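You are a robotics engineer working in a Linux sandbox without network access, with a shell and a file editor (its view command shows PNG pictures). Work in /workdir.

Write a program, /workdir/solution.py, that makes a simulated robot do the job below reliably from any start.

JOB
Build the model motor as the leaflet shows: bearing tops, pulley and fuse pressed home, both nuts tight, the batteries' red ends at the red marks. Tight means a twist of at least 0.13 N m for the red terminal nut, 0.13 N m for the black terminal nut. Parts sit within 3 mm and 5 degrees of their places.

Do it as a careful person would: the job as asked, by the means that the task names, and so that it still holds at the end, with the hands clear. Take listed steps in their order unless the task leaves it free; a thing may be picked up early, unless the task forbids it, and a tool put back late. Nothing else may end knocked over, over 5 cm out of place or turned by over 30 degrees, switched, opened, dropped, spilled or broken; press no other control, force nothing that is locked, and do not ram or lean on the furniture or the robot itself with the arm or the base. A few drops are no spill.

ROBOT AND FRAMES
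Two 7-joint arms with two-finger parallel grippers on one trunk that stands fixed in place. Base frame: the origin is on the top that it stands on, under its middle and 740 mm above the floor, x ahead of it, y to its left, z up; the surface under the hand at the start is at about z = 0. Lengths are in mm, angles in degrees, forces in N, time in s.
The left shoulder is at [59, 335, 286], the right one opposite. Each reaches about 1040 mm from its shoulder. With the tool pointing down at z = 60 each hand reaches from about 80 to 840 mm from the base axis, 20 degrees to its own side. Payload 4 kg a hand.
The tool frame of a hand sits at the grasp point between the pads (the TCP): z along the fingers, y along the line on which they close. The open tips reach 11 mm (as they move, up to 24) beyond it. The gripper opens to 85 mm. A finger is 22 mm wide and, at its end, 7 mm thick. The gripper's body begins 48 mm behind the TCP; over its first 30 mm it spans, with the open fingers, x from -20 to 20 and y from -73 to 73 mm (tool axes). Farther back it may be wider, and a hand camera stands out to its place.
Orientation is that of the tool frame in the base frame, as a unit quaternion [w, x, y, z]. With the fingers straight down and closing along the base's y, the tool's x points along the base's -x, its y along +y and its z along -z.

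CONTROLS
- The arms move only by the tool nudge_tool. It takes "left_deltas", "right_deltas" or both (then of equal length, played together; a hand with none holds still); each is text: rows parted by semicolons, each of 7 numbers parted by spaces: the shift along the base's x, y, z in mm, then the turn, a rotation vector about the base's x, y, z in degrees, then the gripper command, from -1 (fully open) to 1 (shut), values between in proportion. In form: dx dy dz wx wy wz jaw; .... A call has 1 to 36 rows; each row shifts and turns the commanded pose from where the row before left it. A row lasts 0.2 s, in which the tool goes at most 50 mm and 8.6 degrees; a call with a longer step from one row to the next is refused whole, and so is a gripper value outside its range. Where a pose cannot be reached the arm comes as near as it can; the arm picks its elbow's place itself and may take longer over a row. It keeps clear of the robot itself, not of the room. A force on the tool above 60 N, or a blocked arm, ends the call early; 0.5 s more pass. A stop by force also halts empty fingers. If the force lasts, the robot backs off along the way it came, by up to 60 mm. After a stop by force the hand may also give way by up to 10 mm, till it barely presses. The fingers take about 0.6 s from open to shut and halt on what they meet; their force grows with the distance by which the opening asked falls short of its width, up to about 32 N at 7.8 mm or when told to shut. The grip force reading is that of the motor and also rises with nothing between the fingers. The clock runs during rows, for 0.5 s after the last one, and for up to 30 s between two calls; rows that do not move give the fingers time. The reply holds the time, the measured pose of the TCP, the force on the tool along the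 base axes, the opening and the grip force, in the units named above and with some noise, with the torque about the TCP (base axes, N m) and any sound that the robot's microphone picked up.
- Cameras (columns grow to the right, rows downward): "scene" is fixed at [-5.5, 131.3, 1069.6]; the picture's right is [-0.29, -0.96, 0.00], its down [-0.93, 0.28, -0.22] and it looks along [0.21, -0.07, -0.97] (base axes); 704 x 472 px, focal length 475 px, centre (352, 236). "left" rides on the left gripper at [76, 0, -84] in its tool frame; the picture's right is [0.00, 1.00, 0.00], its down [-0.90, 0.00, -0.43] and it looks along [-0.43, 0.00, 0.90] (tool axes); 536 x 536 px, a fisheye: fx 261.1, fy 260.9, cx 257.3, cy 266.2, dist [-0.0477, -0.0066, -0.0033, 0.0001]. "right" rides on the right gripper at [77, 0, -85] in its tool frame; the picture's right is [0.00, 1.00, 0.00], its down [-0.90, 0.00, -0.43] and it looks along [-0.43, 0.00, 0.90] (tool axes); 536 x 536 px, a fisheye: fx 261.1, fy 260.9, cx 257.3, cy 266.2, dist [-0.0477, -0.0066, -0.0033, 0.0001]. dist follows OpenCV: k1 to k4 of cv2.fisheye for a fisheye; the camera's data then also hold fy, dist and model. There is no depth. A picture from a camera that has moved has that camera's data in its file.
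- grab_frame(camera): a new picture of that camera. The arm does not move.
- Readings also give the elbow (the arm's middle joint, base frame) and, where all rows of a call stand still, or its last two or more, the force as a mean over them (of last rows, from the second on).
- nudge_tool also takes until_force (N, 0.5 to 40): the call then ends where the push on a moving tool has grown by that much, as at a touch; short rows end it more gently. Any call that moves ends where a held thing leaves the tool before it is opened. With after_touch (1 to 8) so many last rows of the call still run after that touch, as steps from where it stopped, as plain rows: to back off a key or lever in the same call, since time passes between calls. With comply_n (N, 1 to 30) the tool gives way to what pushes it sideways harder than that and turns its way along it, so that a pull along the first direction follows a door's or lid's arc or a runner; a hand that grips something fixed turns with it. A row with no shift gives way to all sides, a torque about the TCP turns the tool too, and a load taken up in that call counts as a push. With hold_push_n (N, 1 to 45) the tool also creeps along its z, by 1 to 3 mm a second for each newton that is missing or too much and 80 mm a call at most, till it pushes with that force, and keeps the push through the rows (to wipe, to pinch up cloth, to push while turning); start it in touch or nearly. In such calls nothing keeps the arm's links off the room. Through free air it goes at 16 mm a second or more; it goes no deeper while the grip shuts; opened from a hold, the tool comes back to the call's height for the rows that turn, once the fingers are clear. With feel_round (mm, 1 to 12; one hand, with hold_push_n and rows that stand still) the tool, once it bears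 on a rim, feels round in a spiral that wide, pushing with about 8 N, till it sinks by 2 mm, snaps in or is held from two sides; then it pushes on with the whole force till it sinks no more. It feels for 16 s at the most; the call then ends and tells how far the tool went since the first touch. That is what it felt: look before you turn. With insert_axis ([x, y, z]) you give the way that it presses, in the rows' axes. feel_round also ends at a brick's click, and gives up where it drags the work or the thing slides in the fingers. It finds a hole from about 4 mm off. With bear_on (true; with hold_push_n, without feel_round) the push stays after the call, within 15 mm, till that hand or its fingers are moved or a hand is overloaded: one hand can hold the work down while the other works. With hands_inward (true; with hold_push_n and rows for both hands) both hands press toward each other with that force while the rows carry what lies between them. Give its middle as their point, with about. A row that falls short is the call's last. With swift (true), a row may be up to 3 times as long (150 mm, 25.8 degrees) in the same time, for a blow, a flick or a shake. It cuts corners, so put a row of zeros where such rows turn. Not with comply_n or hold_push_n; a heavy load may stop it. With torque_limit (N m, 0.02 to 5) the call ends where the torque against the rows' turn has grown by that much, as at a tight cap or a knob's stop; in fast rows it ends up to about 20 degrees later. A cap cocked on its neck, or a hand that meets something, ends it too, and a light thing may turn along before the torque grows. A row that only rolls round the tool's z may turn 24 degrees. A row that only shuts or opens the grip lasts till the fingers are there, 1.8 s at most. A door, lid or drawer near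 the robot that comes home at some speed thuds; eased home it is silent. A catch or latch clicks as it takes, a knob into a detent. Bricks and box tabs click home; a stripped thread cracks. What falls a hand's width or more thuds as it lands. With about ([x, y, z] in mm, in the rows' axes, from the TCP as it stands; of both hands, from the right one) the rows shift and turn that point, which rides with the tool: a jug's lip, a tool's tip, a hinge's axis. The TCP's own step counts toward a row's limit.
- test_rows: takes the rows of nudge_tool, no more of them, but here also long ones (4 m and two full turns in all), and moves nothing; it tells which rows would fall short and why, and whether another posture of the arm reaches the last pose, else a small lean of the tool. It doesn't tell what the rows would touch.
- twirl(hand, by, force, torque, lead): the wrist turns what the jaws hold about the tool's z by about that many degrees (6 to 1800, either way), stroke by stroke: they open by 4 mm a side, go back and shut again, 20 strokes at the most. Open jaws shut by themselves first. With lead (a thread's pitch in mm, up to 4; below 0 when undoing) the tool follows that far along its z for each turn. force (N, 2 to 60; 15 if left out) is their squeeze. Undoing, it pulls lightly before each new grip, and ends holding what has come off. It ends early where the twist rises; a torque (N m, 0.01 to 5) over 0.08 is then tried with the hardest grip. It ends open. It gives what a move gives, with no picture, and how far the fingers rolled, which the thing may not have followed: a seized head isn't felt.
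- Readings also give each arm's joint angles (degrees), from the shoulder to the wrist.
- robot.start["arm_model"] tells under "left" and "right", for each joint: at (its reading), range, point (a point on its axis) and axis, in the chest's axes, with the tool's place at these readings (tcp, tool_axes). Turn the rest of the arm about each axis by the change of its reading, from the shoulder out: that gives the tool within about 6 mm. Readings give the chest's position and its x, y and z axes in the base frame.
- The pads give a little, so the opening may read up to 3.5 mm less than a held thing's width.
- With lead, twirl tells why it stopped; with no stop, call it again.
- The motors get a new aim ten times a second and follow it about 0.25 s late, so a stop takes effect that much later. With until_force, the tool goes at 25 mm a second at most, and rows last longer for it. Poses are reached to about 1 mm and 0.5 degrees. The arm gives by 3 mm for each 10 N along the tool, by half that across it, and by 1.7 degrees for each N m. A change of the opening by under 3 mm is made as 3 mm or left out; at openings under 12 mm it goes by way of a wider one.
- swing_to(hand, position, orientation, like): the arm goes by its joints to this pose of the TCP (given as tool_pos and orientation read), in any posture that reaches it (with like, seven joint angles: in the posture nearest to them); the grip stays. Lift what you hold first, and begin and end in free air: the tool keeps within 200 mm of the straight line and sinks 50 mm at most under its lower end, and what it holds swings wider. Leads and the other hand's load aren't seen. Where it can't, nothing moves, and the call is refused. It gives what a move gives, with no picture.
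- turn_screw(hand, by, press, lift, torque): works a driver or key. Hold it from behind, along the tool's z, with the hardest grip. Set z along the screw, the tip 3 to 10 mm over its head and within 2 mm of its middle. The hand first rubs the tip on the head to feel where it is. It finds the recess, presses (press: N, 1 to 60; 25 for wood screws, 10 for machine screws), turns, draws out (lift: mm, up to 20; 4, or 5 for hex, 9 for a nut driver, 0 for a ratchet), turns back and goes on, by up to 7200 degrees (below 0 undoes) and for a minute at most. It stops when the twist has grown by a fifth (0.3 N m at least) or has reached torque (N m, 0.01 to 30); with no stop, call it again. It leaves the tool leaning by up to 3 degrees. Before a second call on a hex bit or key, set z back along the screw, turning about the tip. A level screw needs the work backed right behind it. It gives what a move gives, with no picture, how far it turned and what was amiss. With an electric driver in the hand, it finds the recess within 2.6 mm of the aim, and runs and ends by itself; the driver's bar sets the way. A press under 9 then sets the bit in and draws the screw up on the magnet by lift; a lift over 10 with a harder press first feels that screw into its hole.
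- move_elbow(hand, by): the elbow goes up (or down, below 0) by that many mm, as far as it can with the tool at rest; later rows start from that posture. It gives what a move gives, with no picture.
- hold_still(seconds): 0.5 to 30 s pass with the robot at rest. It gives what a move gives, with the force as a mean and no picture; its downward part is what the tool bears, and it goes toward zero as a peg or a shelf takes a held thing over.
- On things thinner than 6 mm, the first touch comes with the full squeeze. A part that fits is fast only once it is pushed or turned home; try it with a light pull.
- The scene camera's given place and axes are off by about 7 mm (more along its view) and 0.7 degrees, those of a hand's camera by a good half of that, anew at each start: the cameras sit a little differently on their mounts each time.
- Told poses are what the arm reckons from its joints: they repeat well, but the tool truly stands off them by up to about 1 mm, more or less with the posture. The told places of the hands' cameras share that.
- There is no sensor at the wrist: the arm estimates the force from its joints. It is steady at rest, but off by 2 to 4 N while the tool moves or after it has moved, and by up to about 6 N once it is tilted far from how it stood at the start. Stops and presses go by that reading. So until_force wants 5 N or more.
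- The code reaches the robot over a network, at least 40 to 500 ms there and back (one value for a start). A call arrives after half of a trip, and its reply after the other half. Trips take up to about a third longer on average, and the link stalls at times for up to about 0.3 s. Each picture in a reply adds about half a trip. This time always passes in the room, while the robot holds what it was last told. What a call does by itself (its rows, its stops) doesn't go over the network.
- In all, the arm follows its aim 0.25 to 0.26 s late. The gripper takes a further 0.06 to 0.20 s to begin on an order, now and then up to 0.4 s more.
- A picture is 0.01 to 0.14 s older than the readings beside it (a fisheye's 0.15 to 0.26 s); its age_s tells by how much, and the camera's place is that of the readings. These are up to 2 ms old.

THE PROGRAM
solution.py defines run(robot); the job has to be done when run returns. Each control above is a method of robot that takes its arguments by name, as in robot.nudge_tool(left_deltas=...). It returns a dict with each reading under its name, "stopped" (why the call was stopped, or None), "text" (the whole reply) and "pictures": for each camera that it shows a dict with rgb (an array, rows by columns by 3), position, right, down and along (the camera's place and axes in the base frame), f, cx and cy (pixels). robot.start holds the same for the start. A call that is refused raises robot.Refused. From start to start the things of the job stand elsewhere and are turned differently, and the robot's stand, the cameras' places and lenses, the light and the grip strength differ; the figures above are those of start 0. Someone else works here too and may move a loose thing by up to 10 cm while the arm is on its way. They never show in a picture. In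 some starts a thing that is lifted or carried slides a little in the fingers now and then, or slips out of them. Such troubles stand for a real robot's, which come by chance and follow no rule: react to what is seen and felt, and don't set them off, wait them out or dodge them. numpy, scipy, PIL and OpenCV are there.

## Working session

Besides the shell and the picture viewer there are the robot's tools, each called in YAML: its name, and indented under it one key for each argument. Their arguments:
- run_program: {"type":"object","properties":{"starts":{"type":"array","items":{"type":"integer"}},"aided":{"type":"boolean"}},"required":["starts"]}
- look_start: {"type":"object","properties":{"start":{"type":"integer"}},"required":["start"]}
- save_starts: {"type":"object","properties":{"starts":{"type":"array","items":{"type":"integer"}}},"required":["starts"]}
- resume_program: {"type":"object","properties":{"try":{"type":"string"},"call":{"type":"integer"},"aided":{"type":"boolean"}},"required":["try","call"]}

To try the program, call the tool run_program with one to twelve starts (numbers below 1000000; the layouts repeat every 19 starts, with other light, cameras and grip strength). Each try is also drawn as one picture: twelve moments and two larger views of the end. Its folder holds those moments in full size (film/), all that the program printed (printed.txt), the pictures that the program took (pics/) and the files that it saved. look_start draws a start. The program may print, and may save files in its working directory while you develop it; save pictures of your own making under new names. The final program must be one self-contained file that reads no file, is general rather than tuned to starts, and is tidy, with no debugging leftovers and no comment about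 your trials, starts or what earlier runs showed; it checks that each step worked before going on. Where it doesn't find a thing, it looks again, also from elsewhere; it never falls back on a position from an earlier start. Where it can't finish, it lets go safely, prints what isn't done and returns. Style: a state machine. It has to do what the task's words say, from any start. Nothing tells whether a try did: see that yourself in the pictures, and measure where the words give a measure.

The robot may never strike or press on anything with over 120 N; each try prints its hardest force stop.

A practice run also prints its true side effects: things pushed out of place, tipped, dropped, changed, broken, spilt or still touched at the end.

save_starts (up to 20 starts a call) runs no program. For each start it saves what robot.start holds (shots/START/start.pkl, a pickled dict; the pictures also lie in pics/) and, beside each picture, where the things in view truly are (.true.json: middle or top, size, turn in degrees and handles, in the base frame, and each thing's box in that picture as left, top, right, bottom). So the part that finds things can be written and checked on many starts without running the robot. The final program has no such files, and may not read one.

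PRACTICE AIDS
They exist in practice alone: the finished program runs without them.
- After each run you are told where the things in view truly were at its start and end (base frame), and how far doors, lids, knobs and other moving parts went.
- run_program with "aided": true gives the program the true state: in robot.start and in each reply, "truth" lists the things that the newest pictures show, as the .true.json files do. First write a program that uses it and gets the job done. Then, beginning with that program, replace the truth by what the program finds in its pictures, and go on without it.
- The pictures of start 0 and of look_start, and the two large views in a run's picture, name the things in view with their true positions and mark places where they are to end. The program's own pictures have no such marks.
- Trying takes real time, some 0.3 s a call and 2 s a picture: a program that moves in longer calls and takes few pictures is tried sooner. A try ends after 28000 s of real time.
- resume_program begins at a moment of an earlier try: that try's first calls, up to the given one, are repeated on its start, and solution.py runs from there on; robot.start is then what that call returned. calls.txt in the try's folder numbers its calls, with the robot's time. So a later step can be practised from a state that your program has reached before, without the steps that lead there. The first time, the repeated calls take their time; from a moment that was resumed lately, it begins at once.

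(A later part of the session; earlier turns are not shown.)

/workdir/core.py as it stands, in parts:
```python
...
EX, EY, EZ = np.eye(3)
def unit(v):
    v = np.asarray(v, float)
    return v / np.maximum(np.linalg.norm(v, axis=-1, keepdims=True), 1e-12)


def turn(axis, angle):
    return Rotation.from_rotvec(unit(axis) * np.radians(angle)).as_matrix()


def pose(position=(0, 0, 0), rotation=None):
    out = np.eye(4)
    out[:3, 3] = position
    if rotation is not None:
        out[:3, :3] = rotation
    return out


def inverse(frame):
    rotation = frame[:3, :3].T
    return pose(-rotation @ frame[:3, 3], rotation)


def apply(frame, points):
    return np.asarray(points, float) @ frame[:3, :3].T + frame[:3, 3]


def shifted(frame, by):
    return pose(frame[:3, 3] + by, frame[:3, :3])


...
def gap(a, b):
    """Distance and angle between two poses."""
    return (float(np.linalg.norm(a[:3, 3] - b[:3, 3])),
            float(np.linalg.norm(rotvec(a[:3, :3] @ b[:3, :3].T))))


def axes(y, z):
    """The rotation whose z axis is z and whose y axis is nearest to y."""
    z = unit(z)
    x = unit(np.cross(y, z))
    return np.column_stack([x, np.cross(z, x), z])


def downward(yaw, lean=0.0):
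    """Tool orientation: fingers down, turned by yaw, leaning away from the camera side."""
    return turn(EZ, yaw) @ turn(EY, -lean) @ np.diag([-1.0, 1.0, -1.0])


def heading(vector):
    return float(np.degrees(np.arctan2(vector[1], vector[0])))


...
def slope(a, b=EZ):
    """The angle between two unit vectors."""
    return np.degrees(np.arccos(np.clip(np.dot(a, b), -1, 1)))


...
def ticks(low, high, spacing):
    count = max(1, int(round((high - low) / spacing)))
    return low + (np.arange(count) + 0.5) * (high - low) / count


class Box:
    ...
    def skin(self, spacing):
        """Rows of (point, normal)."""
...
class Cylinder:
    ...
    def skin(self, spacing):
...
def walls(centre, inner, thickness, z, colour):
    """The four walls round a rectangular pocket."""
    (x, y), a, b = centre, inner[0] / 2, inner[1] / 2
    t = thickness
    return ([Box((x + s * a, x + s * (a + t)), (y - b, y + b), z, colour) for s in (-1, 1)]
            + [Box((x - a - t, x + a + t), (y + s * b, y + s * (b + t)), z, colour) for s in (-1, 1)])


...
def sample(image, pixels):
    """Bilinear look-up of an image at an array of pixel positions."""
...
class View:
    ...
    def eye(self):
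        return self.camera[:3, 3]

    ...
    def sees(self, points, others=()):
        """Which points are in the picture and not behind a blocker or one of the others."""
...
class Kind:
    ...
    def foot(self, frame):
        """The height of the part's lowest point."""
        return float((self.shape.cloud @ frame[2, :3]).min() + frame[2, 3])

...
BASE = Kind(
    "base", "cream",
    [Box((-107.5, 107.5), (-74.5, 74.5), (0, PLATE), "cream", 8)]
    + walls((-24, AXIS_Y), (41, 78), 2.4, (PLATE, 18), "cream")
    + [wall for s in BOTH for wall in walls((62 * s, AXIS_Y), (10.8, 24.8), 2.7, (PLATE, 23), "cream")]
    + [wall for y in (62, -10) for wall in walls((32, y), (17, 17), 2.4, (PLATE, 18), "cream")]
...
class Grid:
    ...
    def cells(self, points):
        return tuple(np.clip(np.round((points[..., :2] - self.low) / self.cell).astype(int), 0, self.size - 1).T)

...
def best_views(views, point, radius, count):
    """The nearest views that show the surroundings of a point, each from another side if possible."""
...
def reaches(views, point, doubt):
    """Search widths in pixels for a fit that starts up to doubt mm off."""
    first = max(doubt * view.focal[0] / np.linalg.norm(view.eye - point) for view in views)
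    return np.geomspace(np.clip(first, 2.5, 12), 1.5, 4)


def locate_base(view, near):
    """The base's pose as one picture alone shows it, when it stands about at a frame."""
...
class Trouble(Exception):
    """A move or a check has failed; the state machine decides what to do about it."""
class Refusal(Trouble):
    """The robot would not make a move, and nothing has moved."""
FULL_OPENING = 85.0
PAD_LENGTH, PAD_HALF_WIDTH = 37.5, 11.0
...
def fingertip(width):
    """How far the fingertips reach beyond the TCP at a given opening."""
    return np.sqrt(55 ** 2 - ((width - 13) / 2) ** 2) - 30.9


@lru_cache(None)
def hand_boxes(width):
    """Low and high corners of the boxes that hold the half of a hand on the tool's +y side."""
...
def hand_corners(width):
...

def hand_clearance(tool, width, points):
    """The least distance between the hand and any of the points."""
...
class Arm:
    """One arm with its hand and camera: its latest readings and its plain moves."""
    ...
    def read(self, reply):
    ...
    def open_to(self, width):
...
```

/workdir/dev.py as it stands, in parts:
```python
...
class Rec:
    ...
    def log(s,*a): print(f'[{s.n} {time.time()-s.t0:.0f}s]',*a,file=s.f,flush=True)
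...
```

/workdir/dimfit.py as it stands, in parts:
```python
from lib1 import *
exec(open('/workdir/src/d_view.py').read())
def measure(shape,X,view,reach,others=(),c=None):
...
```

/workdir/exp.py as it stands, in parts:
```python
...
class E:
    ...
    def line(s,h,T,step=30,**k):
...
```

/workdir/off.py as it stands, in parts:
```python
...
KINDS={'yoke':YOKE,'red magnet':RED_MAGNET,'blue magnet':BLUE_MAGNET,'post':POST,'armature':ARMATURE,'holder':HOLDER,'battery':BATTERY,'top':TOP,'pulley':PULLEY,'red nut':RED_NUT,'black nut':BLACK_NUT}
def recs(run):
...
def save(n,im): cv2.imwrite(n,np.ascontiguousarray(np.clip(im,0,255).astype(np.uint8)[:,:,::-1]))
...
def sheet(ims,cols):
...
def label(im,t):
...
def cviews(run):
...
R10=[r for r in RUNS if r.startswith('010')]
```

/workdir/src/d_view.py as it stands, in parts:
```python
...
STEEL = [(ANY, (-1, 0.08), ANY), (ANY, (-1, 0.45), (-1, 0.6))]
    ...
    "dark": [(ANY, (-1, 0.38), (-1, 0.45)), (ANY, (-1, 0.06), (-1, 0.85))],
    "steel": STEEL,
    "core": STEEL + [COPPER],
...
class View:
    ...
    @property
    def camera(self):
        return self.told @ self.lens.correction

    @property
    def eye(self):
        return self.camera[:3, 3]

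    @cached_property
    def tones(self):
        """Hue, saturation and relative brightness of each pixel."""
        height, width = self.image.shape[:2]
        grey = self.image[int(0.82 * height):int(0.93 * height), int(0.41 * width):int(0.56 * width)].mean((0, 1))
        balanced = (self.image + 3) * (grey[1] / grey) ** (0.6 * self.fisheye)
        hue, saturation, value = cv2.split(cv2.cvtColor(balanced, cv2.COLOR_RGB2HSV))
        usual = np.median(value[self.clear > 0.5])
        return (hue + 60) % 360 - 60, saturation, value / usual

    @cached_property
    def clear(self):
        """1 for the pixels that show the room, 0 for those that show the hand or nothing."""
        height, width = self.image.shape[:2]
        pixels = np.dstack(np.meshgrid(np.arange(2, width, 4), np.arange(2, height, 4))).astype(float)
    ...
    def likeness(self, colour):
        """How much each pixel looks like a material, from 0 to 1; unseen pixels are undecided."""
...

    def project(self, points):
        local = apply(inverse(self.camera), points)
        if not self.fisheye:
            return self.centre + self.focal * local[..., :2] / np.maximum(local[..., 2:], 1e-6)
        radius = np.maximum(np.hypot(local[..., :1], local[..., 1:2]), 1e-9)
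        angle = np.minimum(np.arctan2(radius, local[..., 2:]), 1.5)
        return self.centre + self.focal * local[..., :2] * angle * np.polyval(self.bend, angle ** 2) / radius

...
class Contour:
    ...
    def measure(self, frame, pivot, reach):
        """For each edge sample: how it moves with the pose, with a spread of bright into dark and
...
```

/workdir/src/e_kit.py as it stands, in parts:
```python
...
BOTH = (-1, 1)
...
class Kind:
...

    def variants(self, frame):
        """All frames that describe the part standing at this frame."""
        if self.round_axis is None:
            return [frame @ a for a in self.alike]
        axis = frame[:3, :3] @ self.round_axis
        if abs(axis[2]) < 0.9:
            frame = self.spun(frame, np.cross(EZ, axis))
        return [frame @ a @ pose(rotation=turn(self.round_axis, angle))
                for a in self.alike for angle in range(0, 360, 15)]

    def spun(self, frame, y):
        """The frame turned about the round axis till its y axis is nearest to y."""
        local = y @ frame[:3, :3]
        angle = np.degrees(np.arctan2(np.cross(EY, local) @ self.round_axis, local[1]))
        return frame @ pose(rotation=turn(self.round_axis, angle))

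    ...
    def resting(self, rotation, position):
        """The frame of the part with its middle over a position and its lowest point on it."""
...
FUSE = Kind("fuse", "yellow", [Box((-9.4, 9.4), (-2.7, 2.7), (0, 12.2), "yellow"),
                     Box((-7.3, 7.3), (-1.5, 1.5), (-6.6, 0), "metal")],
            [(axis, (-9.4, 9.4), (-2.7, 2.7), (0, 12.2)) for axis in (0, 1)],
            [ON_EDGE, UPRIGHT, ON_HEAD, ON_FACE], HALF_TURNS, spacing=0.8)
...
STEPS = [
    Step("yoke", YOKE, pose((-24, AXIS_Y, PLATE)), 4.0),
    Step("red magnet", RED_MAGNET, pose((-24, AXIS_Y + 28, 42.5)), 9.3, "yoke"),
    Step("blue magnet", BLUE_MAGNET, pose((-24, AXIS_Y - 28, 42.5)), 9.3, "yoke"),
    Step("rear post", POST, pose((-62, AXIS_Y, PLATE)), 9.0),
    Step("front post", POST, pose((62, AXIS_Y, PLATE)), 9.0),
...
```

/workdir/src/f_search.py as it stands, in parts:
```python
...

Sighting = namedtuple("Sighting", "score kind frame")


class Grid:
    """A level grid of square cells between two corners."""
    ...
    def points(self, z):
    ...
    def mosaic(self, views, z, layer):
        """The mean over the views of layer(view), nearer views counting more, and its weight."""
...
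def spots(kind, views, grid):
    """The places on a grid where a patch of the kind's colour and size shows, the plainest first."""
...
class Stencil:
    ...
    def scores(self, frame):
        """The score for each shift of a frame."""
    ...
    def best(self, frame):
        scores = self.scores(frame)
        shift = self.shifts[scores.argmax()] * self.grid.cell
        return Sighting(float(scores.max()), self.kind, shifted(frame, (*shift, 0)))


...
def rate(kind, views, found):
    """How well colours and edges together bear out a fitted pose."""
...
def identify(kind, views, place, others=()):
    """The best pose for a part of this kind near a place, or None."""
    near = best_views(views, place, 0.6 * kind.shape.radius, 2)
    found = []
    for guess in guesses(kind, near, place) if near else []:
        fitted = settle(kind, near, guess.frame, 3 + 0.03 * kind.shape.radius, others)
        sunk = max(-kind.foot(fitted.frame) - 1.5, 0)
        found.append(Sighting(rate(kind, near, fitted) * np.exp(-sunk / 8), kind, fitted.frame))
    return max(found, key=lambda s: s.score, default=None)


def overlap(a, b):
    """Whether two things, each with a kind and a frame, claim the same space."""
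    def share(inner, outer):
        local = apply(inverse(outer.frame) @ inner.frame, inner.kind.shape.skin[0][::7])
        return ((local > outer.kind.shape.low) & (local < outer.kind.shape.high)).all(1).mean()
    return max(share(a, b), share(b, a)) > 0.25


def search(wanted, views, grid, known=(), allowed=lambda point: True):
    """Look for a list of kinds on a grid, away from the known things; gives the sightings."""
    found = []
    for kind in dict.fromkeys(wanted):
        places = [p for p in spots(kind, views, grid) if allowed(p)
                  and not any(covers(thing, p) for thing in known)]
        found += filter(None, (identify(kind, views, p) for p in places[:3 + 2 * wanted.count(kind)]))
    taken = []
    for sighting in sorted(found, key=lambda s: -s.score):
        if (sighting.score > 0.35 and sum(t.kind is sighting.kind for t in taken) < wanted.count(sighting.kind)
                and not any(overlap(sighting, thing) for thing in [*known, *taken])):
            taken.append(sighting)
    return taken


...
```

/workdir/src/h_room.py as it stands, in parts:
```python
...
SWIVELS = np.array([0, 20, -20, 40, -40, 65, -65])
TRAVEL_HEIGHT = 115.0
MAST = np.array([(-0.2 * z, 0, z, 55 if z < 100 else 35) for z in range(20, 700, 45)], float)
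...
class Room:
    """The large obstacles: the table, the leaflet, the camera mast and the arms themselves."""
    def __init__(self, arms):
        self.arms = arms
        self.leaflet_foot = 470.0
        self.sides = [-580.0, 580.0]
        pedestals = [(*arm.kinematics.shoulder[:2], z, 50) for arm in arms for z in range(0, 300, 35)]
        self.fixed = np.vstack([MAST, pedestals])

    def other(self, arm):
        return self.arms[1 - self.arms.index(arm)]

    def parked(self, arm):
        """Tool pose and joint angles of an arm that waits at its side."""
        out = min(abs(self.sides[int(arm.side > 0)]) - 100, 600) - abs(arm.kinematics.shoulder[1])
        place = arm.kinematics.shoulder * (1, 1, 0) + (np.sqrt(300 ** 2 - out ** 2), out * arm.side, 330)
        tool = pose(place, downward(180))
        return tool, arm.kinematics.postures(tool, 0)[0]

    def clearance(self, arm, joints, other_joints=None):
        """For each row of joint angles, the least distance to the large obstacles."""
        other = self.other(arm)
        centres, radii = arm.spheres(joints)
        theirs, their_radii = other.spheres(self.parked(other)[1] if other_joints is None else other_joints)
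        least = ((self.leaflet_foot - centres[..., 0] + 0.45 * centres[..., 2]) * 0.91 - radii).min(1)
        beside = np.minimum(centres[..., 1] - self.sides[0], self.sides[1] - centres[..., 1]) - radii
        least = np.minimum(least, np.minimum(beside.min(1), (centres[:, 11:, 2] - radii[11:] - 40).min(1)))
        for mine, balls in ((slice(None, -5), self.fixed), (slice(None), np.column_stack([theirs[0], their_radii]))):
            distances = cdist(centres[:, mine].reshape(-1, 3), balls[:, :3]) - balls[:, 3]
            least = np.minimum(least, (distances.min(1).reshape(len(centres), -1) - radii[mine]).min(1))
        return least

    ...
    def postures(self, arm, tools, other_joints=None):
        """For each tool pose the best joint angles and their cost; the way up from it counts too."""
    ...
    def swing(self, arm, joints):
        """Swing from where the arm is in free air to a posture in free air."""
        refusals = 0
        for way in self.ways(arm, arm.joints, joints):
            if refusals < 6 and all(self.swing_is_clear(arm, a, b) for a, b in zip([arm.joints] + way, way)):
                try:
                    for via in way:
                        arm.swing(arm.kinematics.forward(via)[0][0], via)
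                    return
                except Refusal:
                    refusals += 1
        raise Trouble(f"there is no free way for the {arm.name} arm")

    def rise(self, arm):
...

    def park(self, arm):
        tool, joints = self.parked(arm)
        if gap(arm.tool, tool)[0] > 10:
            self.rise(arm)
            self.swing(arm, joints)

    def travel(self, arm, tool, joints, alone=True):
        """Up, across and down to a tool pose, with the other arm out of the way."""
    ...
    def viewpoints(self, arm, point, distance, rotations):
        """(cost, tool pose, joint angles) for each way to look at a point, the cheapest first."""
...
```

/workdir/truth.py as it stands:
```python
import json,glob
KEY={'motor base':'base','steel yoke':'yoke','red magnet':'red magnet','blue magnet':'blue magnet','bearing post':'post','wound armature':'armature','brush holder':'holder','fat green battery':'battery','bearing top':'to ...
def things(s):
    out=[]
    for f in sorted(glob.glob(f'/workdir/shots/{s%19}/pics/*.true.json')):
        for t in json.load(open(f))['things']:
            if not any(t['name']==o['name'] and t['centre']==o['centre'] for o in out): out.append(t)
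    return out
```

View /workdir/tmp/a.png

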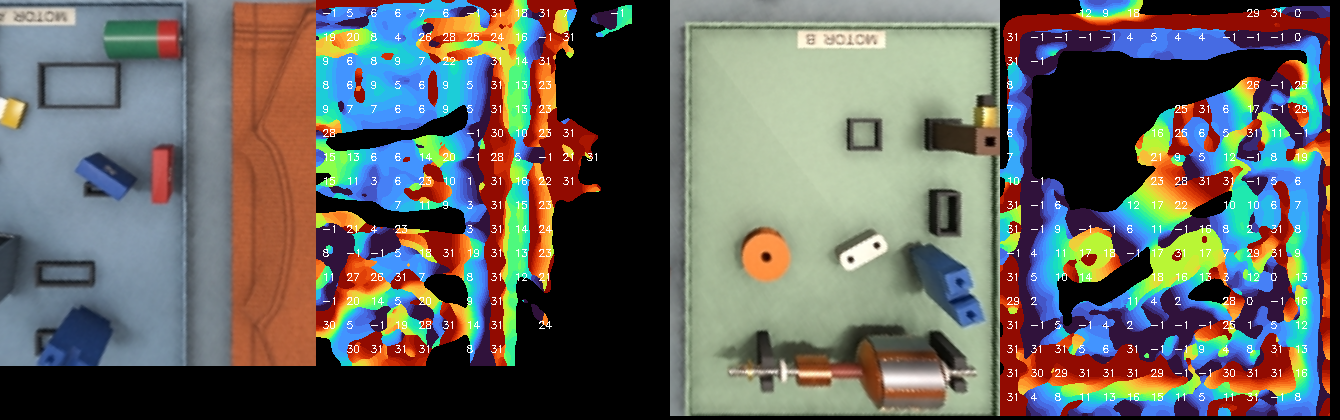

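```bash
cd /workdir && python - <<'EOF'
s=open('src/f_search.py').read()
s=s.replace('''Sighting = namedtuple("Sighting", "score kind frame")
''','''class Part:
    """A thing of the kit, where it was seen, and how well the pictures bore that out."""

    def __init__(self, kind, frame, score=1.0):
        self.kind, self.frame, self.score = kind, frame, score

    @property
    def middle(self):
        return apply(self.frame, self.kind.shape.middle)

    @property
    def cloud(self):
        return apply(self.frame, self.kind.shape.cloud)

    @property
    def blocker(self):
        return self.kind.shape, self.frame, 0.7

    def covers(self, point):
        return np.hypot(*(self.cloud[:, :2] - point[:2]).T).min() < 4

    def share_in(self, other):
        local = apply(inverse(other.frame) @ self.frame, self.kind.shape.skin[0][::7])
        return ((local > other.kind.shape.low) & (local < other.kind.shape.high)).all(1).mean()

    def overlaps(self, other):
        return max(self.share_in(other), other.share_in(self)) > 0.25
''').replace('-\n\nclass Part','-\n\nclass Part')
s=s.replace('Sighting(float(scores.max()), self.kind, shifted(frame, (*shift, 0)))','Part(self.kind, shifted(frame, (*shift, 0)), float(scores.max()))')
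s=s.replace('''        sunk = max(-kind.foot(fitted.frame) - 1.5, 0)
        found.append(Sighting(rate(kind, near, fitted) * np.exp(-sunk / 8), kind, fitted.frame))
''','''        sunk = max(-kind.foot(fitted.frame) - 1.5, 0)
        unusual = abs(fitted.frame[2, :3] @ kind.rests[0][2]) < 0.95
        found.append(Part(kind, fitted.frame, rate(kind, near, fitted) * np.exp(-sunk / 8 - 0.04 * unusual)))
''')
a=s.index('def overlap(a, b)')
s=s[:a]+'''def search(wanted, views, grid, known=(), allowed=lambda point: True):
    """Look for a list of kinds on a grid, away from the known things; gives the parts found."""
    found, blockers = [], [thing.blocker for thing in known]
    for kind in dict.fromkeys(wanted):
        places = (p for p in spots(kind, views, grid) if allowed(p) and not any(t.covers(p) for t in known))
        found += filter(None, (identify(kind, views, place, blockers)
                               for place in itertools.islice(places, 4 + 2 * wanted.count(kind))))
    taken = []
    for part in sorted(found, key=lambda p: -p.score):
        if (part.score > 0.35 and sum(t.kind is part.kind for t in taken) < wanted.count(part.kind)
                and not any(part.overlaps(thing) for thing in [*known, *taken])):
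            taken.append(part)
    return taken
'''
open('src/f_search.py','w').write(s)

s=open('src/d_view.py').read()
s=s.replace('''    "steel": STEEL,''','''    "table": [((190, 225), (0.06, 0.4), (0.3, 9))],
    "steel": STEEL,''')
s=s.replace('''    def project(self, points):''','''    @cached_property
    def roughness(self):
        """How sharply the picture changes at each pixel: small on the bare table and tray floors."""
        level = np.log(cv2.GaussianBlur(self.image, None, 1.0) + 15)
        return np.hypot(*(cv2.Sobel(level, -1, d, 1 - d) / 8 for d in (0, 1))).max(2)

    def project(self, points):''')
open('src/d_view.py','w').write(s)

s=open('src/h_room.py').read()
s=s.replace('''        self.leaflet_foot = 470.0
        self.sides = [-580.0, 580.0]
''','''        self.leaflet, self.leaflet_half = pose((445, 0, 0), turn(EY, LEAFLET_LEAN)), 1000.0
        self.sides, self.back = [-OWN_SPACE, OWN_SPACE], 620.0
''').replace('TRAVEL_HEIGHT = 115.0','TRAVEL_HEIGHT, OWN_SPACE, LEAFLET_LEAN = 115.0, 570.0, 24.0')
s=s.replace('''        least = ((self.leaflet_foot - centres[..., 0] + 0.45 * centres[..., 2]) * 0.91 - radii).min(1)
        beside = np.minimum(centres[..., 1] - self.sides[0], self.sides[1] - centres[..., 1]) - radii
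        least = np.minimum(least, np.minimum(beside.min(1), (centres[:, 11:, 2] - radii[11:] - 40).min(1)))
''','''        least = np.minimum((self.leeway(centres) - radii).min(1), (centres[:, 11:, 2] - radii[11:] - 40).min(1))
''')
s=s.replace('''    def other(self, arm):''','''    def measure(self, views, base):
        """Find the table's edges and the leaflet's foot in the pictures."""
        grid = Grid((80, -1000), (760, 1000), 4)
        table, weights = grid.mosaic(views, 0, lambda v: v.likeness("table"))
        table = cv2.morphologyEx(((table > 0.6) & (weights > 1e-3)).astype(np.uint8), cv2.MORPH_OPEN, np.ones((3, 3)))
        ys, xs = grid.places[0, table.sum(0) > 12, 1], grid.places[table.sum(1) > 12, 0, 0]
        if len(xs) and len(ys):
            self.sides = [min(ys[0] + 15, -OWN_SPACE), max(ys[-1] - 15, OWN_SPACE)]
            self.back = max(xs[-1] - 15, self.back)
            paper = grid.mosaic(views, 0, lambda v: v.likeness("cream"))[0] > 0.5
            beside_base = (np.abs(apply(inverse(base), grid.points(0))[..., :2]) > BASE.shape.high[:2] + 14).any(2)
            x, y = grid.places.transpose(2, 0, 1)
            self.place_leaflet(grid, paper & beside_base & (x < 600) & (y > ys[0] + 60) & (y < ys[-1] - 60))

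    def place_leaflet(self, grid, paper):
        """The leaflet's foot is the long side, facing the robot, of the largest patch of paper."""
        paper = cv2.morphologyEx(paper.astype(np.uint8), cv2.MORPH_CLOSE, np.ones((3, 3)))
        patches = cv2.findContours(paper, cv2.RETR_EXTERNAL, cv2.CHAIN_APPROX_NONE)[0]
        if not patches:
            return
        hull = cv2.approxPolyDP(cv2.convexHull(max(patches, key=cv2.contourArea)), 2.0, True)
        hull = grid.low + grid.cell * hull[:, 0, ::-1]
        for a, b in zip(hull, np.roll(hull, 1, 0)):
            length, middle = np.linalg.norm(a - b), (a + b) / 2
            if length > 280 and abs(a[1] - b[1]) > 0.9 * length and 380 < middle[0] < hull[:, 0].mean():
                rotation = turn(EZ, heading((a - b) * np.sign(a[1] - b[1])) - 90) @ turn(EY, LEAFLET_LEAN)
                self.leaflet, self.leaflet_half = pose((*middle, 0), rotation), max(length / 2, 210) + 10

    def leeway(self, points):
        """How far points are from the leaflet and the walls."""
        local = apply(inverse(self.leaflet), points)
        leaflet = np.maximum(-local[..., 0], np.abs(local[..., 1]) - self.leaflet_half)
        walls_apart = np.minimum(points[..., 1] - self.sides[0], self.sides[1] - points[..., 1])
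        return np.minimum(np.minimum(leaflet, walls_apart), self.back - points[..., 0])

    def other(self, arm):''')
s=s.replace('''        out = min(abs(self.sides[int(arm.side > 0)]) - 100, 600) - abs(arm.kinematics.shoulder[1])
''','''        out = OWN_SPACE - 100 - abs(arm.kinematics.shoulder[1])
''')
open('src/h_room.py','w').write(s)
EOF
cat > tmp/room.py <<'EOF'
from off import *
class Fake:
    def __init__(s,st): s.start=st
ims=[]
for run in R10:
    V,B=cviews(run); r=Fake(recs(run)[0][2]); room=Room([Arm(r,'left'),Arm(r,'right')]); room.measure(V,B)
    print(run,room.sides,room.back,np.round(room.leaflet[:2,3]),round(heading(room.leaflet[:3,1])-90),round(room.leaflet_half))
    g=Grid((-60,-1000),(760,800),3.4); im=np.dstack([g.mosaic(V,0,lambda v:v.image[...,c])[0] for c in range(3)])
    lee=room.leeway(g.points(0)); im[(np.abs(lee)<2)]=(255,0,255); ims.append(label(im[::-1,::-1].astype(np.uint8),run))
save('tmp/a.jpg',sheet(ims,3))
EOF
./py tmp/room.py
```

```text
010_start19 [np.float64(-617.0), np.float64(681.0)] 725.0 [526.  14.] 2 220
010_start20 [np.float64(-621.0), np.float64(685.0)] 729.0 [534.  12.] 2 220
010_start21 [-570.0, np.float64(729.0)] 677.0 [490.  52.] -2 220
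010_start22 [np.float64(-921.0), 570.0] 725.0 [ 526. -262.] -1 220
010_start23 [np.float64(-673.0), np.float64(629.0)] 677.0 [ 482. -102.] 3 220
010_start24 [np.float64(-617.0), np.float64(685.0)] 733.0 [538.  22.] -3 220
010_start26 [np.float64(-721.0), np.float64(577.0)] 725.0 [518. -84.] 3 220
010_start27 [np.float64(-769.0), 570.0] 725.0 [ 522. -154.] 1 220
010_start29 [np.float64(-617.0), np.float64(677.0)] 729.0 [530.  68.] -2 220
010_start30 [np.float64(-673.0), np.float64(633.0)] 677.0 [468. -46.] 1 220
010_start31 [-570.0, np.float64(729.0)] 745.0 [445.   0.] 0 1000
010_start32 [np.float64(-721.0), np.float64(581.0)] 725.0 [518.  -2.] -3 220
```

View /workdir/tmp/a.jpg

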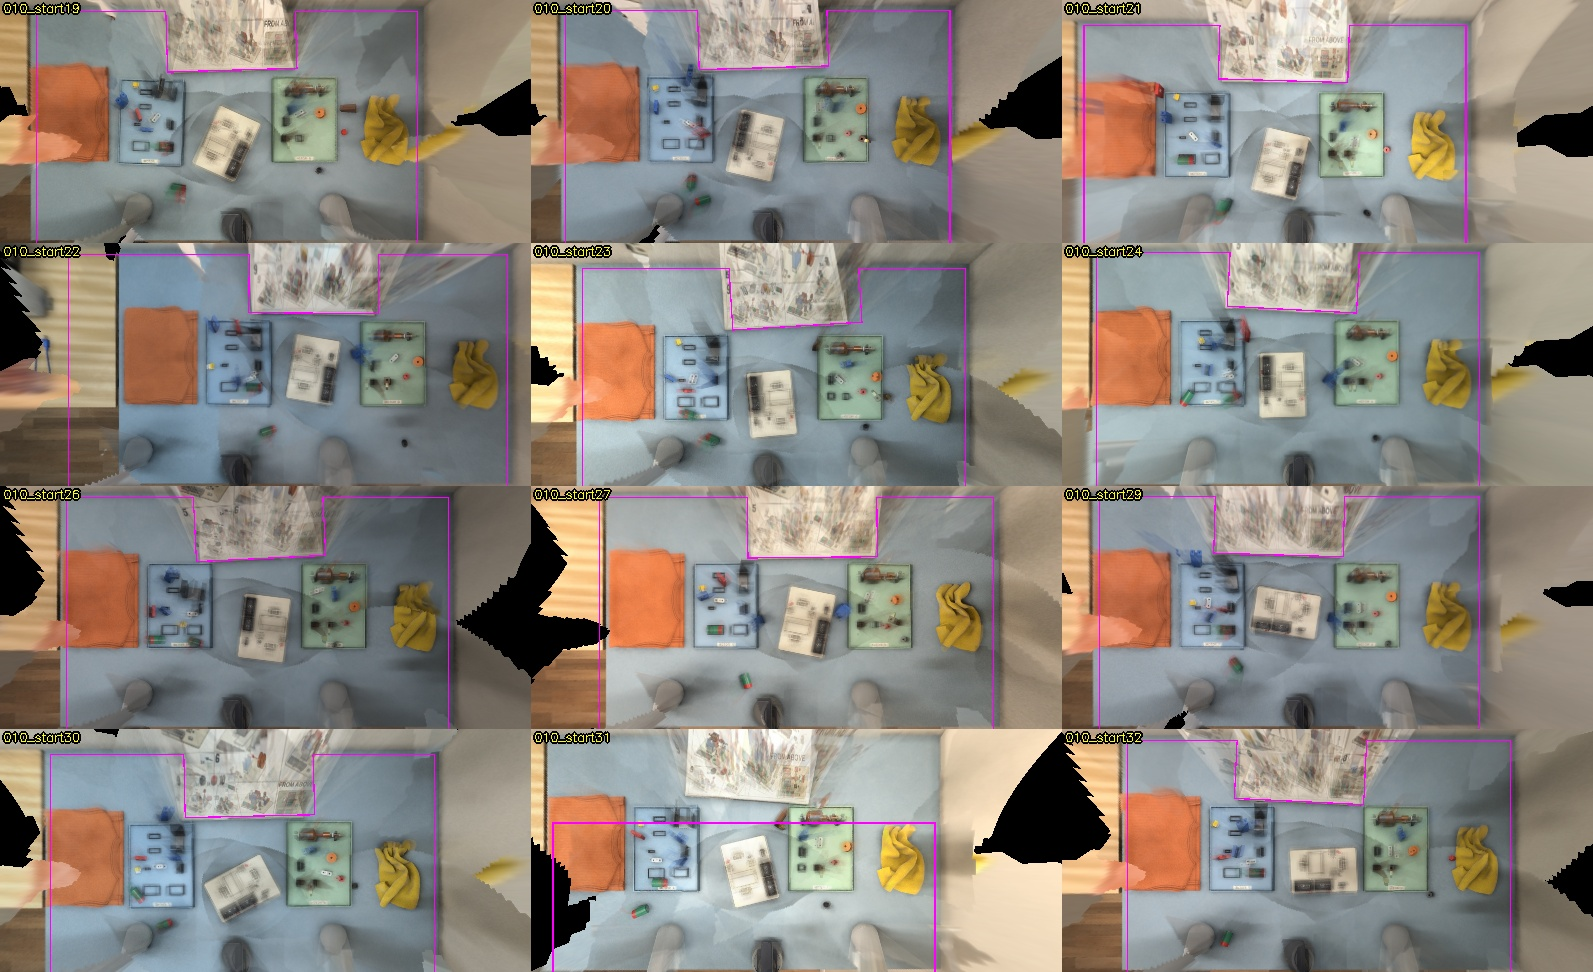

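```bash
cd /workdir && python - <<'EOF'
s=open('src/h_room.py').read()
a=s.index('    def measure(self'); b=s.index('    def leeway')
s=s[:a]+'''    def measure(self, views):
        """Find the table's edges and the leaflet's foot in the pictures."""
        grid = Grid((80, -1000), (760, 1000), 4)
        table, weights = grid.mosaic(views, 0, lambda v: v.likeness("table"))
        plain = cv2.morphologyEx(((table > 0.6) & (weights > 1e-3)).astype(np.uint8), cv2.MORPH_OPEN, np.ones((3, 3)))
        ys, xs = grid.places[0, plain.sum(0) > 12, 1], grid.places[plain.sum(1) > 12, 0, 0]
        if len(xs) and len(ys):
            self.sides = [min(ys[0] + 15, -OWN_SPACE), max(ys[-1] - 15, OWN_SPACE)]
            self.back = max(xs[-1] - 15, self.back)
        paper = grid.mosaic(views, 0, lambda v: v.likeness("cream"))[0] - table
        best, kernel = 0.6, Grid((-80, -260), (80, 260), grid.cell)
        for yaw in range(-12, 13):
            across, along, _ = np.moveaxis(kernel.points(0) @ turn(EZ, yaw), 2, 0)
            sheet = (across > 0) & (across < 20) & (np.abs(along) < LEAFLET_HALF)
            around = (np.abs(across) < 20) & (np.abs(along) < LEAFLET_HALF + 30) & ~sheet
            match = cv2.filter2D(paper, -1, sheet / sheet.sum() - around / around.sum())
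            match[(grid.places[..., 0] < 400) | (grid.places[..., 0] > self.back - 60)] = 0
            if match.max() > best:
                best, foot = match.max(), grid.points(0).reshape(-1, 3)[match.argmax()]
                self.leaflet = pose(foot, turn(EZ, yaw) @ turn(EY, LEAFLET_LEAN))
                self.leaflet_half = LEAFLET_HALF + 15

'''+s[b:]
s=s.replace('TRAVEL_HEIGHT, OWN_SPACE, LEAFLET_LEAN = 115.0, 570.0, 24.0','TRAVEL_HEIGHT, OWN_SPACE = 115.0, 570.0\nLEAFLET_HALF, LEAFLET_LEAN = 210.0, 24.0')
open('src/h_room.py','w').write(s)
EOF
sed -i 's/room.measure(V,B)/room.measure(V)/; s/print(run,room.sides,room.back,/print(run,/' tmp/room.py; ./py tmp/room.py
cat > src/i_bench.py <<'EOF'


# ---------------------------------------------------------------------------
# What is known of the things on the table, and the looks that keep it up to date
# ---------------------------------------------------------------------------

CLUTTER_HEIGHT, SURE = 13.0, 0.6
LOOKING = [downward(yaw, lean) for yaw in range(0, 360, 30) for lean in (0, 12, 30)]
ALL_ROUND = [downward(yaw, lean) @ turn(EX, roll) for yaw in range(0, 360, 30)
             for lean, roll in ((0, 0), (12, 0), (35, 0), (10, 25), (10, -25))]


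def around(point, reach, cell=3):
    return Grid(np.asarray(point) - reach, np.asarray(point) + reach, cell)


def level(frame):
    return pose((*frame[:2, 3], 0), turn(EZ, heading(frame[:3, 0])))


class Bench:
    """The base with what is built on it, the loose parts, and the other things in the way."""

    def __init__(self, room):
        self.room = room
        self.base, self.loose, self.built = None, [], {}
        self.views = []
        self.ground = Grid((-30, -1000), (640, 760), 3)
        self.rough = np.ones(self.ground.size, bool)
        self.fixtures = np.zeros((0, 3))

    def placed(self, step):
        return Part(step.kind, self.base.frame @ self.built[step.name])

    def assembly(self, but=None):
        return [self.placed(step) for step in STEPS if step.name in self.built and step is not but]

    def things(self, but=None):
        return [t for t in (self.base, *self.loose) if t not in (None, but)] + self.assembly(but)

    def blockers(self, but=None):
        return [thing.blocker for thing in self.things(but)]

    def missing(self):
        wanted = [step.kind for step in STEPS if step.name not in self.built]
        for part in self.loose:
            if part.kind in wanted:
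                wanted.remove(part.kind)
        return wanted

    def obstacles(self, point, reach, but=None):
        """Points on all solid things within reach of a point."""
        points = np.vstack([self.fixtures] + [thing.cloud for thing in self.things(but)])
        return points[np.linalg.norm(points - point, axis=1) < reach]

    def clutter(self, view, point):
        """Points on the rims, nests and cloths that a view shows round a point."""
        grid = around(point, 60, 1.5)
        points = grid.points(CLUTTER_HEIGHT - 4).reshape(-1, 3)
        points = points[sample(view.roughness, view.project(points)) > 0.06]
        points = points[view.sees(points, [(t.kind.shape, t.frame, 2.5) for t in self.things()])]
        return np.vstack([points * (1, 1, 0) + EZ * z for z in (CLUTTER_HEIGHT - 5, CLUTTER_HEIGHT)])

    def on_table(self, point):
        return self.room.leeway(point) > 0 and np.hypot(*(self.room.fixed[:, :2] - point[:2]).T).min() > 35

    # Looking

    def look(self, arm):
        self.views = self.views[-39:] + [arm.look()]
        return self.views[-1]

    def look_at(self, point, distance, arms=None, rotations=LOOKING, unlike=()):
        """Take a picture of a point, if possible from another side than the given views."""
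        point = np.asarray(point, float)
        obstacles = self.obstacles(point, 400)
        options = []
        for arm in arms or self.room.arms:
            for cost, tool, joints in self.room.viewpoints(arm, point, distance, rotations):
                camera = tool @ arm.mount
                turned = min((gap(camera, v.camera)[1] for v in unlike), default=0)
                aside = min((slope(unit(camera[:3, 3] - point), unit(v.eye - point)) for v in unlike), default=0)
                cost += self.room.is_parked(arm) - min(turned, 70) / 15 - min(aside, 25) / 7
                options.append((cost, arm, tool, joints))
        options.sort(key=lambda option: option[0])
        clear = (o for o in options if hand_clearance(o[2], FULL_OPENING, obstacles) > 15)
        for _, arm, tool, joints in itertools.islice(clear, 5):
            try:
                arm.open_to(FULL_OPENING)
                self.room.travel(arm, tool, joints)
                return self.look(arm)
            except Refusal:
                continue
        return None

    def sweep(self, places, distance=260):
        """Take pictures of those of the places that are on the table; gives the views."""
        views = []
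        for x, y in places:
            if self.room.sides[0] + 110 < y < self.room.sides[1] - 110:
                views.append(self.look_at((x, y, 0), distance))
        return [view for view in views if view is not None]

    # The base

    def find_base(self, views):
        """Search the views for the base; tells whether it was found."""
        found = search([BASE], views, Grid((60, -600), (540, 600), 8), allowed=self.on_table)
        if found:
            self.base = Part(BASE, level(found[0].frame))
        return bool(found)

    def track_base(self, view, others=()):
        """Refit the base in a new view, searching for it if it has been moved."""
        for doubt in (2.5, 8):
            others = [*others, *self.blockers(self.base)]
            found = fit(BASE.shape, self.base.frame, [view], (doubt, doubt, 1, 0.3, 0.3, doubt),
                        reaches([view], self.base.middle, doubt), others, self.levelled(self.base.frame))
            if found.support > 0.5:
                self.base.frame = found.frame
                return True
        return False

    def levelled(self, frame):
        return level(frame)

    def calibrate(self, arm):
        """Learn how an arm's camera sits by looking at the base from several sides."""
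        views = []
        for _ in range(8):
            view = self.look_at(apply(self.base.frame, EZ * PLATE), 185, [arm], ALL_ROUND, views)
            if view is not None and locate_base(view, self.base.frame).support < 0.4:
                views = [view] if self.find_base([view]) else views
            elif view is not None:
                views.append(view)
            frame = calibrate(arm.lens, views, self.base.frame) if len(views) >= 5 else None
            if frame is not None:
                self.base.frame = frame
                return
        raise Trouble(f"the {arm.name} camera could not be calibrated on the base")

    # The loose parts

    def seek(self, views, grid=None):
        """Search the views for the parts that are still missing."""
        while self.missing():
            found = search(self.missing(), views, grid or self.ground, self.things(), self.on_table)
            self.loose += found
            if not found:
                break

    def examine(self, part):
        """Look closely at a doubtful part from two sides, and keep what is found there."""
        views = []
        for _ in range(2):
            views += filter(None, [self.look_at(part.middle, 170, unlike=views)])
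        self.loose.remove(part)
        found = search(self.missing(), views, around(part.middle, 130), self.things(), self.on_table)
        for thing in found:
            if np.linalg.norm(thing.middle - part.middle) < 25 and thing.score > 0.5:
                thing.score = max(thing.score, SURE)
                self.loose.append(thing)
            elif thing.score > SURE:
                self.loose.append(thing)
        if not any(thing.overlaps(part) for thing in self.loose):
            self.decoys.append(part)

    def map_ground(self):
        """Note where the table is not known to be bare."""
        rough, weights = self.ground.mosaic(self.views, 3, lambda v: np.float32(v.roughness > 0.035))
        table = self.ground.mosaic(self.views, 0, lambda v: v.likeness("table"))[0]
        self.rough = (rough > 0.25) | (weights < 0.02) | (table < 0.4)

    def free_spots(self, radius, but=None):
        """Places on bare ground with that much room round them."""
        taken = self.rough.copy()
        for points in [self.fixtures] + [thing.cloud for thing in self.things(but)]:
            taken[self.ground.cells(points)] = True
        room = cv2.distanceTransform(np.uint8(~taken), cv2.DIST_L2, 5) * self.ground.cell
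        return self.ground.points(0)[room > radius], room[room > radius]
EOF
```

```text
010_start19 [520.  12.] 2 225
010_start20 [528.  12.] 2 225
010_start21 [484.  52.] -1 225
010_start22 [ 524. -264.] -1 225
010_start23 [476. -64.] 3 225
010_start24 [532.  40.] -3 225
010_start26 [516. -84.] 3 225
010_start27 [ 520. -156.] 1 225
010_start29 [528.  68.] -2 225
010_start30 [460. -20.] 2 225
010_start31 [520.  72.] -4 225
010_start32 [512.  -4.] -3 225
```

```bash
cd /workdir && cat > src/j_grasp.py <<'EOF'


# ---------------------------------------------------------------------------
# Choosing a grasp that suits both the place where a part lies and the place where it goes
# ---------------------------------------------------------------------------

Grasp = namedtuple("Grasp", "cost tool width bearing")
Stand = namedtuple("Stand", "cost frame opening joints")
Plan = namedtuple("Plan", "cost arm grasp pick place")

DEPTHS = (3.5, 4.5, 5.5, 7, 8.5, 10.5, 12.5, 15, 18, 22)
OFFSETS = (0, 2, -2, 4, -4, 6, -6, 8, -8)
HOVER, STEEPEST = 45.0, 67.0


@lru_cache(None)
def grasps(kind):
    """The ways to hold a part: the tool's pose in the part's frame, costed by how firm it is."""
    found, centre = [], kind.shape.skin[0].mean(0)
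    for (axis, *bounds), sign, angle in itertools.product(kind.grips, BOTH, range(0, 360, 15)):
        low, high = np.array(bounds, float).T
        middle, width = (low + high) / 2, high[axis] - low[axis]
        face = np.array(list(itertools.product(
            *([middle[k]] if k == axis else ticks(low[k], high[k], 1) for k in range(3)))))
        y = sign * np.eye(3)[axis]
        rotation = axes(y, turn(y, angle) @ EZ)
        x, _, z = ((face - middle) @ rotation).T
        for depth, offset in itertools.product(DEPTHS, OFFSETS):
            inside = np.minimum(PAD_HALF_WIDTH - np.abs(x - offset), z.min() + depth - z)
            if inside.max() > 2.8:
                touched = face[inside > 0]
                lever = np.linalg.norm((touched.mean(0) - centre)[:2])
                cost = ((2.5 + 0.12 * lever) / (np.sqrt(touched.var(0).sum()) + 0.5) + 0.025 * abs(offset)
                        + max(6 - inside.max(), 0) / 10 + 0.002 * depth + max(width - 60, 0) / 40)
                tcp = middle + rotation @ (offset, 0, z.min() + depth - fingertip(width))
                found.append(Grasp(cost, pose(tcp, rotation), width, (axis, width, sign, angle)))
    return found


def lean_cost(tools):
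    """A cost for tools that do not point straight down; inf where they lean too far."""
    lean = np.degrees(np.arccos(np.clip(-tools[..., 2, 2], -1, 1)))
    cost = 0.8 * (lean / 45) ** 2 + lean / 300 + 4 * np.abs(tools[..., 2, 1]) + 0.3 * np.maximum(-tools[..., 2, 0], 0)
    return np.where((lean < STEEPEST) & (np.abs(tools[..., 2, 1]) < 0.45), cost, np.inf)


class Station:
    """One end of a carry: the frames that the part may have there, and what is in the way."""

    def __init__(self, room, frames, floor, points, clutter, plays, path):
        self.room, self.frames, self.floor = room, np.array(frames), floor
        self.points, self.clutter, self.plays, self.path = points, clutter, plays, path
        self.reach = {}

    def bounds(self, options):
        """For each grasp and frame, the part of the cost that is quick to tell."""
        tools = self.frames[None] @ np.array([grasp.tool for grasp in options])[:, None]
        cost = lean_cost(tools)
        for i in np.flatnonzero(np.isfinite(cost).any(1)):
            lowest = (tools[i, :, 2, :3] @ hand_corners(options[i].width).T).min(1) + tools[i, :, 2, 3] - self.floor
            cost[i] += np.where(lowest > 0.7, 0.1 * np.maximum(2.5 - lowest, 0), np.inf)
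        return cost

    def room_for(self, tool, width):
        """The cost of nearness to other things, and the opening with which to come and go."""
        options = []
        for rank, play in enumerate(self.plays):
            opening = min(width + play, FULL_OPENING)
            clear = hand_clearance(tool, round(width), self.points)
            for share in (0, 0.3, 0.6, 1):
                if clear > 0.6:
                    clear = min(clear, hand_clearance(self.path(tool, share), round(opening), self.points))
            if clear > 0.6:
                low = min(hand_clearance(tool, round(w), self.clutter) for w in (width, opening))
                options.append((1.2 * max(1 - clear / 6, 0) ** 2 + 1.5 * np.clip(1 - low / 2, 0, 1.5)
                                + 0.15 * rank, opening))
                if clear > 6 and low > 2:
                    break
        return min(options, default=(np.inf, FULL_OPENING))

    def best(self, arm, grasp, bounds, known):
        """The cheapest way for an arm to stand here with a grasp, or None."""
        usable = np.flatnonzero(np.isfinite(bounds))
        new = [i for i in usable if (arm, grasp.bearing, i) not in self.reach]
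        if new:
            joints, costs = self.room.postures(arm, self.frames[new] @ grasp.tool)
            self.reach.update({(arm, grasp.bearing, i): pair for i, pair in zip(new, zip(costs, joints))})
        best = Stand(np.inf, None, None, None)
        for least, i in sorted((bounds[i] + 0.5 * self.reach[arm, grasp.bearing, i][0], i) for i in usable):
            if least >= best.cost:
                break
            if i not in known:
                known[i] = self.room_for(self.frames[i] @ grasp.tool, grasp.width)
            if least + known[i][0] < best.cost:
                best = Stand(least + known[i][0], self.frames[i], known[i][1], self.reach[arm, grasp.bearing, i][1])
        return best


def backed(tool, distance):
    return shifted(tool, -distance * tool[:3, 2])


def plan_carry(kind, source, target, arms, allowed=lambda grasp: True):
    """The cheapest plan to take a part from one station to another, or None."""
    options = [grasp for grasp in grasps(kind) if allowed(grasp)]
    from_here, to_there = source.bounds(options), target.bounds(options)
    least = np.array([grasp.cost for grasp in options]) + from_here.min(1) + to_there.min(1)
    best, floor = None, {}
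    for i in np.argsort(least)[:700]:
        grasp = options[i]
        limit = np.inf if best is None else best.cost - 0.05
        if least[i] >= limit:
            break
        if least[i] + floor.get(grasp.bearing, 0) >= limit or hand_clearance(
                grasp.tool, round(grasp.width + 2), kind.shape.cloud) < 0:
            continue
        here, there = {}, {}
        for arm in arms:
            place = target.best(arm, grasp, to_there[i], there)
            if grasp.cost + place.cost + from_here[i].min() < limit:
                pick = source.best(arm, grasp, from_here[i], here)
                if grasp.cost + place.cost + pick.cost < limit:
                    best = Plan(grasp.cost + place.cost + pick.cost, arm, grasp, pick, place)
                    limit = best.cost
    return best
EOF
python - <<'EOF'
s=open('/workdir/src/j_grasp.py').read()
s=s.replace('''    best, floor = None, {}
''','''    best = None
''').replace('''        if least[i] + floor.get(grasp.bearing, 0) >= limit or hand_clearance(
                grasp.tool, round(grasp.width + 2), kind.shape.cloud) < 0:
''','''        if hand_clearance(grasp.tool, round(grasp.width + 2), kind.shape.cloud) < 0:
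''')
s+='''

NOTHING = np.zeros((0, 3))


def pick_station(bench, part, clutter=NOTHING):
    """Where a part lies: the hand comes straight down, then along its fingers."""
    def path(tool, share):
        return shifted(backed(tool, HOVER * min(2 * share, 1)), EZ * 80 * max(share - 0.5, 0))
    return Station(bench.room, part.kind.variants(part.frame), max(part.kind.foot(part.frame), 0),
                   bench.obstacles(part.middle, 230, part), clutter, (14, 8), path)


def seat_station(bench, step):
    """Where a part goes on the motor: it comes along the step's way, and the hand leaves backward."""
    way = bench.base.frame[:3, :3] @ step.way
    goal = bench.goal(step)

    def path(tool, share):
        return backed(tool, 25) if share == 0.3 else shifted(tool, -way * share * (step.depth + 20))
    return Station(bench.room, step.kind.spins(goal), 2.0, bench.obstacles(goal[:3, 3], 230, step),
                   NOTHING, (7,), path)


def table_station(bench, part, rest, spot):
    """A free spot where a part may be set down, turned any way."""
    def path(tool, share):
        return backed(tool, HOVER * share)
    frames = [part.kind.resting(turn(EZ, yaw) @ rest, spot) for yaw in range(0, 360, 15)]
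    return Station(bench.room, frames, 1.0, bench.obstacles(spot, 230, part), NOTHING, (10,), path)
'''
open('/workdir/src/j_grasp.py','w').write(s)
s=open('/workdir/src/e_kit.py').read()
a=s.index('    def variants'); b=s.index('    def spun')
s=s[:a]+'''    def spins(self, frame):
        """The frame, turned all ways about the part's round axis if it has one."""
        if self.round_axis is None:
            return [frame]
        axis = frame[:3, :3] @ self.round_axis
        if abs(axis[2]) < 0.9:
            frame = self.spun(frame, np.cross(EZ, axis))
        return [frame @ pose(rotation=turn(self.round_axis, angle)) for angle in range(0, 360, 15)]

    def variants(self, frame):
        """All frames that describe the part standing at this frame."""
        return [spin for a in self.alike for spin in self.spins(frame @ a)]

'''+s[b:]
open('/workdir/src/e_kit.py','w').write(s)
s=open('/workdir/src/i_bench.py').read()
s=s.replace('''    def assembly(self''','''    def goal(self, step):
        """The frame that a step's part is to have, given how the part that takes it stands."""
        seat = step.seat
        if step.host is not None:
            host = STEP[step.host]
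            seat = self.built[host.name] @ inverse(host.seat) @ seat
        return self.base.frame @ seat

    def assembly(self''')
s=s.replace('''        self.views = []
''','''        self.views, self.decoys = [], []
''')
s=s.replace('''        for doubt in (2.5, 8):
            others = [*others, *self.blockers(self.base)]
''','''        others = [*others, *self.blockers(self.base)]
        for doubt in (2.5, 8):
''').replace('self.levelled(self.base.frame)','level(self.base.frame)').replace('''    def levelled(self, frame):
        return level(frame)

''','').replace('"""Refit the base in a new view, searching for it if it has been moved."""','"""Refit the base in a new view; tells whether it still stands about where it did."""')
s=s.replace('''grid or self.ground, self.things(), self.on_table)''','''grid or self.ground, self.things() + self.decoys, self.on_table)''')
open('/workdir/src/i_bench.py','w').write(s)
s=open('/workdir/src/e_kit.py').read()
s+='STEP = {step.name: step for step in STEPS}\n'
open('/workdir/src/e_kit.py','w').write(s)
s=open('/workdir/src/h_room.py').read()
s=s.replace('''    def park(self, arm):
        tool, joints = self.parked(arm)
        if gap(arm.tool, tool)[0] > 10:
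            self.rise(arm)
            self.swing(arm, joints)
''','''    def is_parked(self, arm):
        return gap(arm.tool, self.parked(arm)[0])[0] < 10

    def park(self, arm):
        if not self.is_parked(arm):
            self.rise(arm)
            self.swing(arm, self.parked(arm)[1])
''').replace('''    def parked(self, arm):''','''    @lru_cache(None)
    def parked(self, arm):''').replace('raise Trouble(f"there is no free way','raise Refusal(f"there is no free way')
open('/workdir/src/h_room.py','w').write(s)
EOF
cat > tmp/plan.py <<'EOF'
from off import *
class Fake:
    def __init__(s,st): s.start=st
for run in R10[int(sys.argv[1])::int(sys.argv[2])]:
    V,B=cviews(run); r=Fake(recs(run)[0][2]); room=Room([Arm(r,'left'),Arm(r,'right')]); room.measure(V)
    bench=Bench(room); bench.base=Part(BASE,level(B)); bench.views=V
    f=f'tmp/loose_{run}.pkl'; ALL={k.name:k for k in [*KINDS.values(),FUSE]}
    if not os.path.exists(f): bench.seek(V); pickle.dump([(p.kind.name,p.frame,p.score) for p in bench.loose],open(f,'wb'))
    bench.loose=[Part(ALL[n],F,sc) for n,F,sc in pickle.load(open(f,'rb'))]; line=[]; T0=time.time()
    for step in STEPS:
        t0=time.time(); c=[p for p in bench.loose if p.kind is step.kind]
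        if c:
            p=c[0]; v=best_views(V,p.middle,30,1)[0]
            pl=plan_carry(p.kind,pick_station(bench,p,bench.clutter(v,p.middle)),seat_station(bench,step),room.arms); bench.loose.remove(p)
            if pl is None: line.append(f'{step.name}: NONE {time.time()-t0:.0f}s')
            else:
                a,b=(slope(-(x.frame@pl.grasp.tool)[:3,2]) for x in(pl.pick,pl.place))
                line.append(f'{step.name.split()[-1][:4]} {pl.arm.name[0]} {pl.cost:.1f} w{pl.grasp.width:.0f}'+(f' {a:.0f}/{b:.0f}' if max(a,b)>8 else '')+(f' {time.time()-t0:.0f}s' if time.time()-t0>3 else ''))
        bench.built[step.name]=step.seat
    print(run,round(heading(B[:3,0])),f'{time.time()-T0:.0f}s',' | '.join(line),flush=True)
EOF
./two tmp/plan.py
```

```text
Still running in the background as job /tmp/bash_jobs.1000/fe5568cbca44 (pid 2931).
```

```bash
cd /workdir && cat tmp/o0 tmp/o1; kill -- -$(cat /tmp/bash_jobs.1000/fe5568cbca44/pid)
```

```text
010_start19 -24 146s yoke r 0.7 w17 | magn l 0.6 w10 | magn r 0.7 w10 | post l 0.5 w14 | post l 0.4 w14 | arma r 0.9 w8 | top r 3.4 w33 17s | front bearing top: NONE 1s | pull r 4.8 w32 44/45 11s | red side brush holder: NONE 12s | hold l 0.7 w16 | nut l 5.4 w18 48/45 39s | nut l 6.1 w18 30/60 41s | fuse: NONE 0s | batt r 1.6 w26 9s | front battery: NONE 11s
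010_start20 167 166s yoke l 0.7 w17 | magn r 0.4 w10 | magn l 0.4 w10 | post l 0.6 w14 | post l 0.3 w14 | arma r 0.9 w8 | top r 1.7 w33 13/15 9s | top r 3.1 w13 21s | pull r 5.7 w32 44/47 10s | hold l 0.7 w16 16/15 | hold l 0.7 w16 | nut l 1.2 w18 30s | nut l 1.4 w18 64s | fuse: NONE 0s | batt r 2.5 w26 14/15 12s | front battery: NONE 11s
010_start22 -9 307s yoke l 0.7 w17 | magn l 0.4 w10 | magn l 0.4 w10 | post l 0.3 w14 | post r 0.3 w14 | arma r 1.0 w8 | top r 2.7 w33 11/15 13s | top r 3.2 w33 51s | pulley: NONE 2s | hold r 0.6 w16 | hold r 1.3 w16 16/15 9s | nut r 0.9 w18 15s | nut r 3.8 w18 14/15 193s | fuse: NONE 0s | batt l 1.4 w26 8s | front battery: NONE 11s
```

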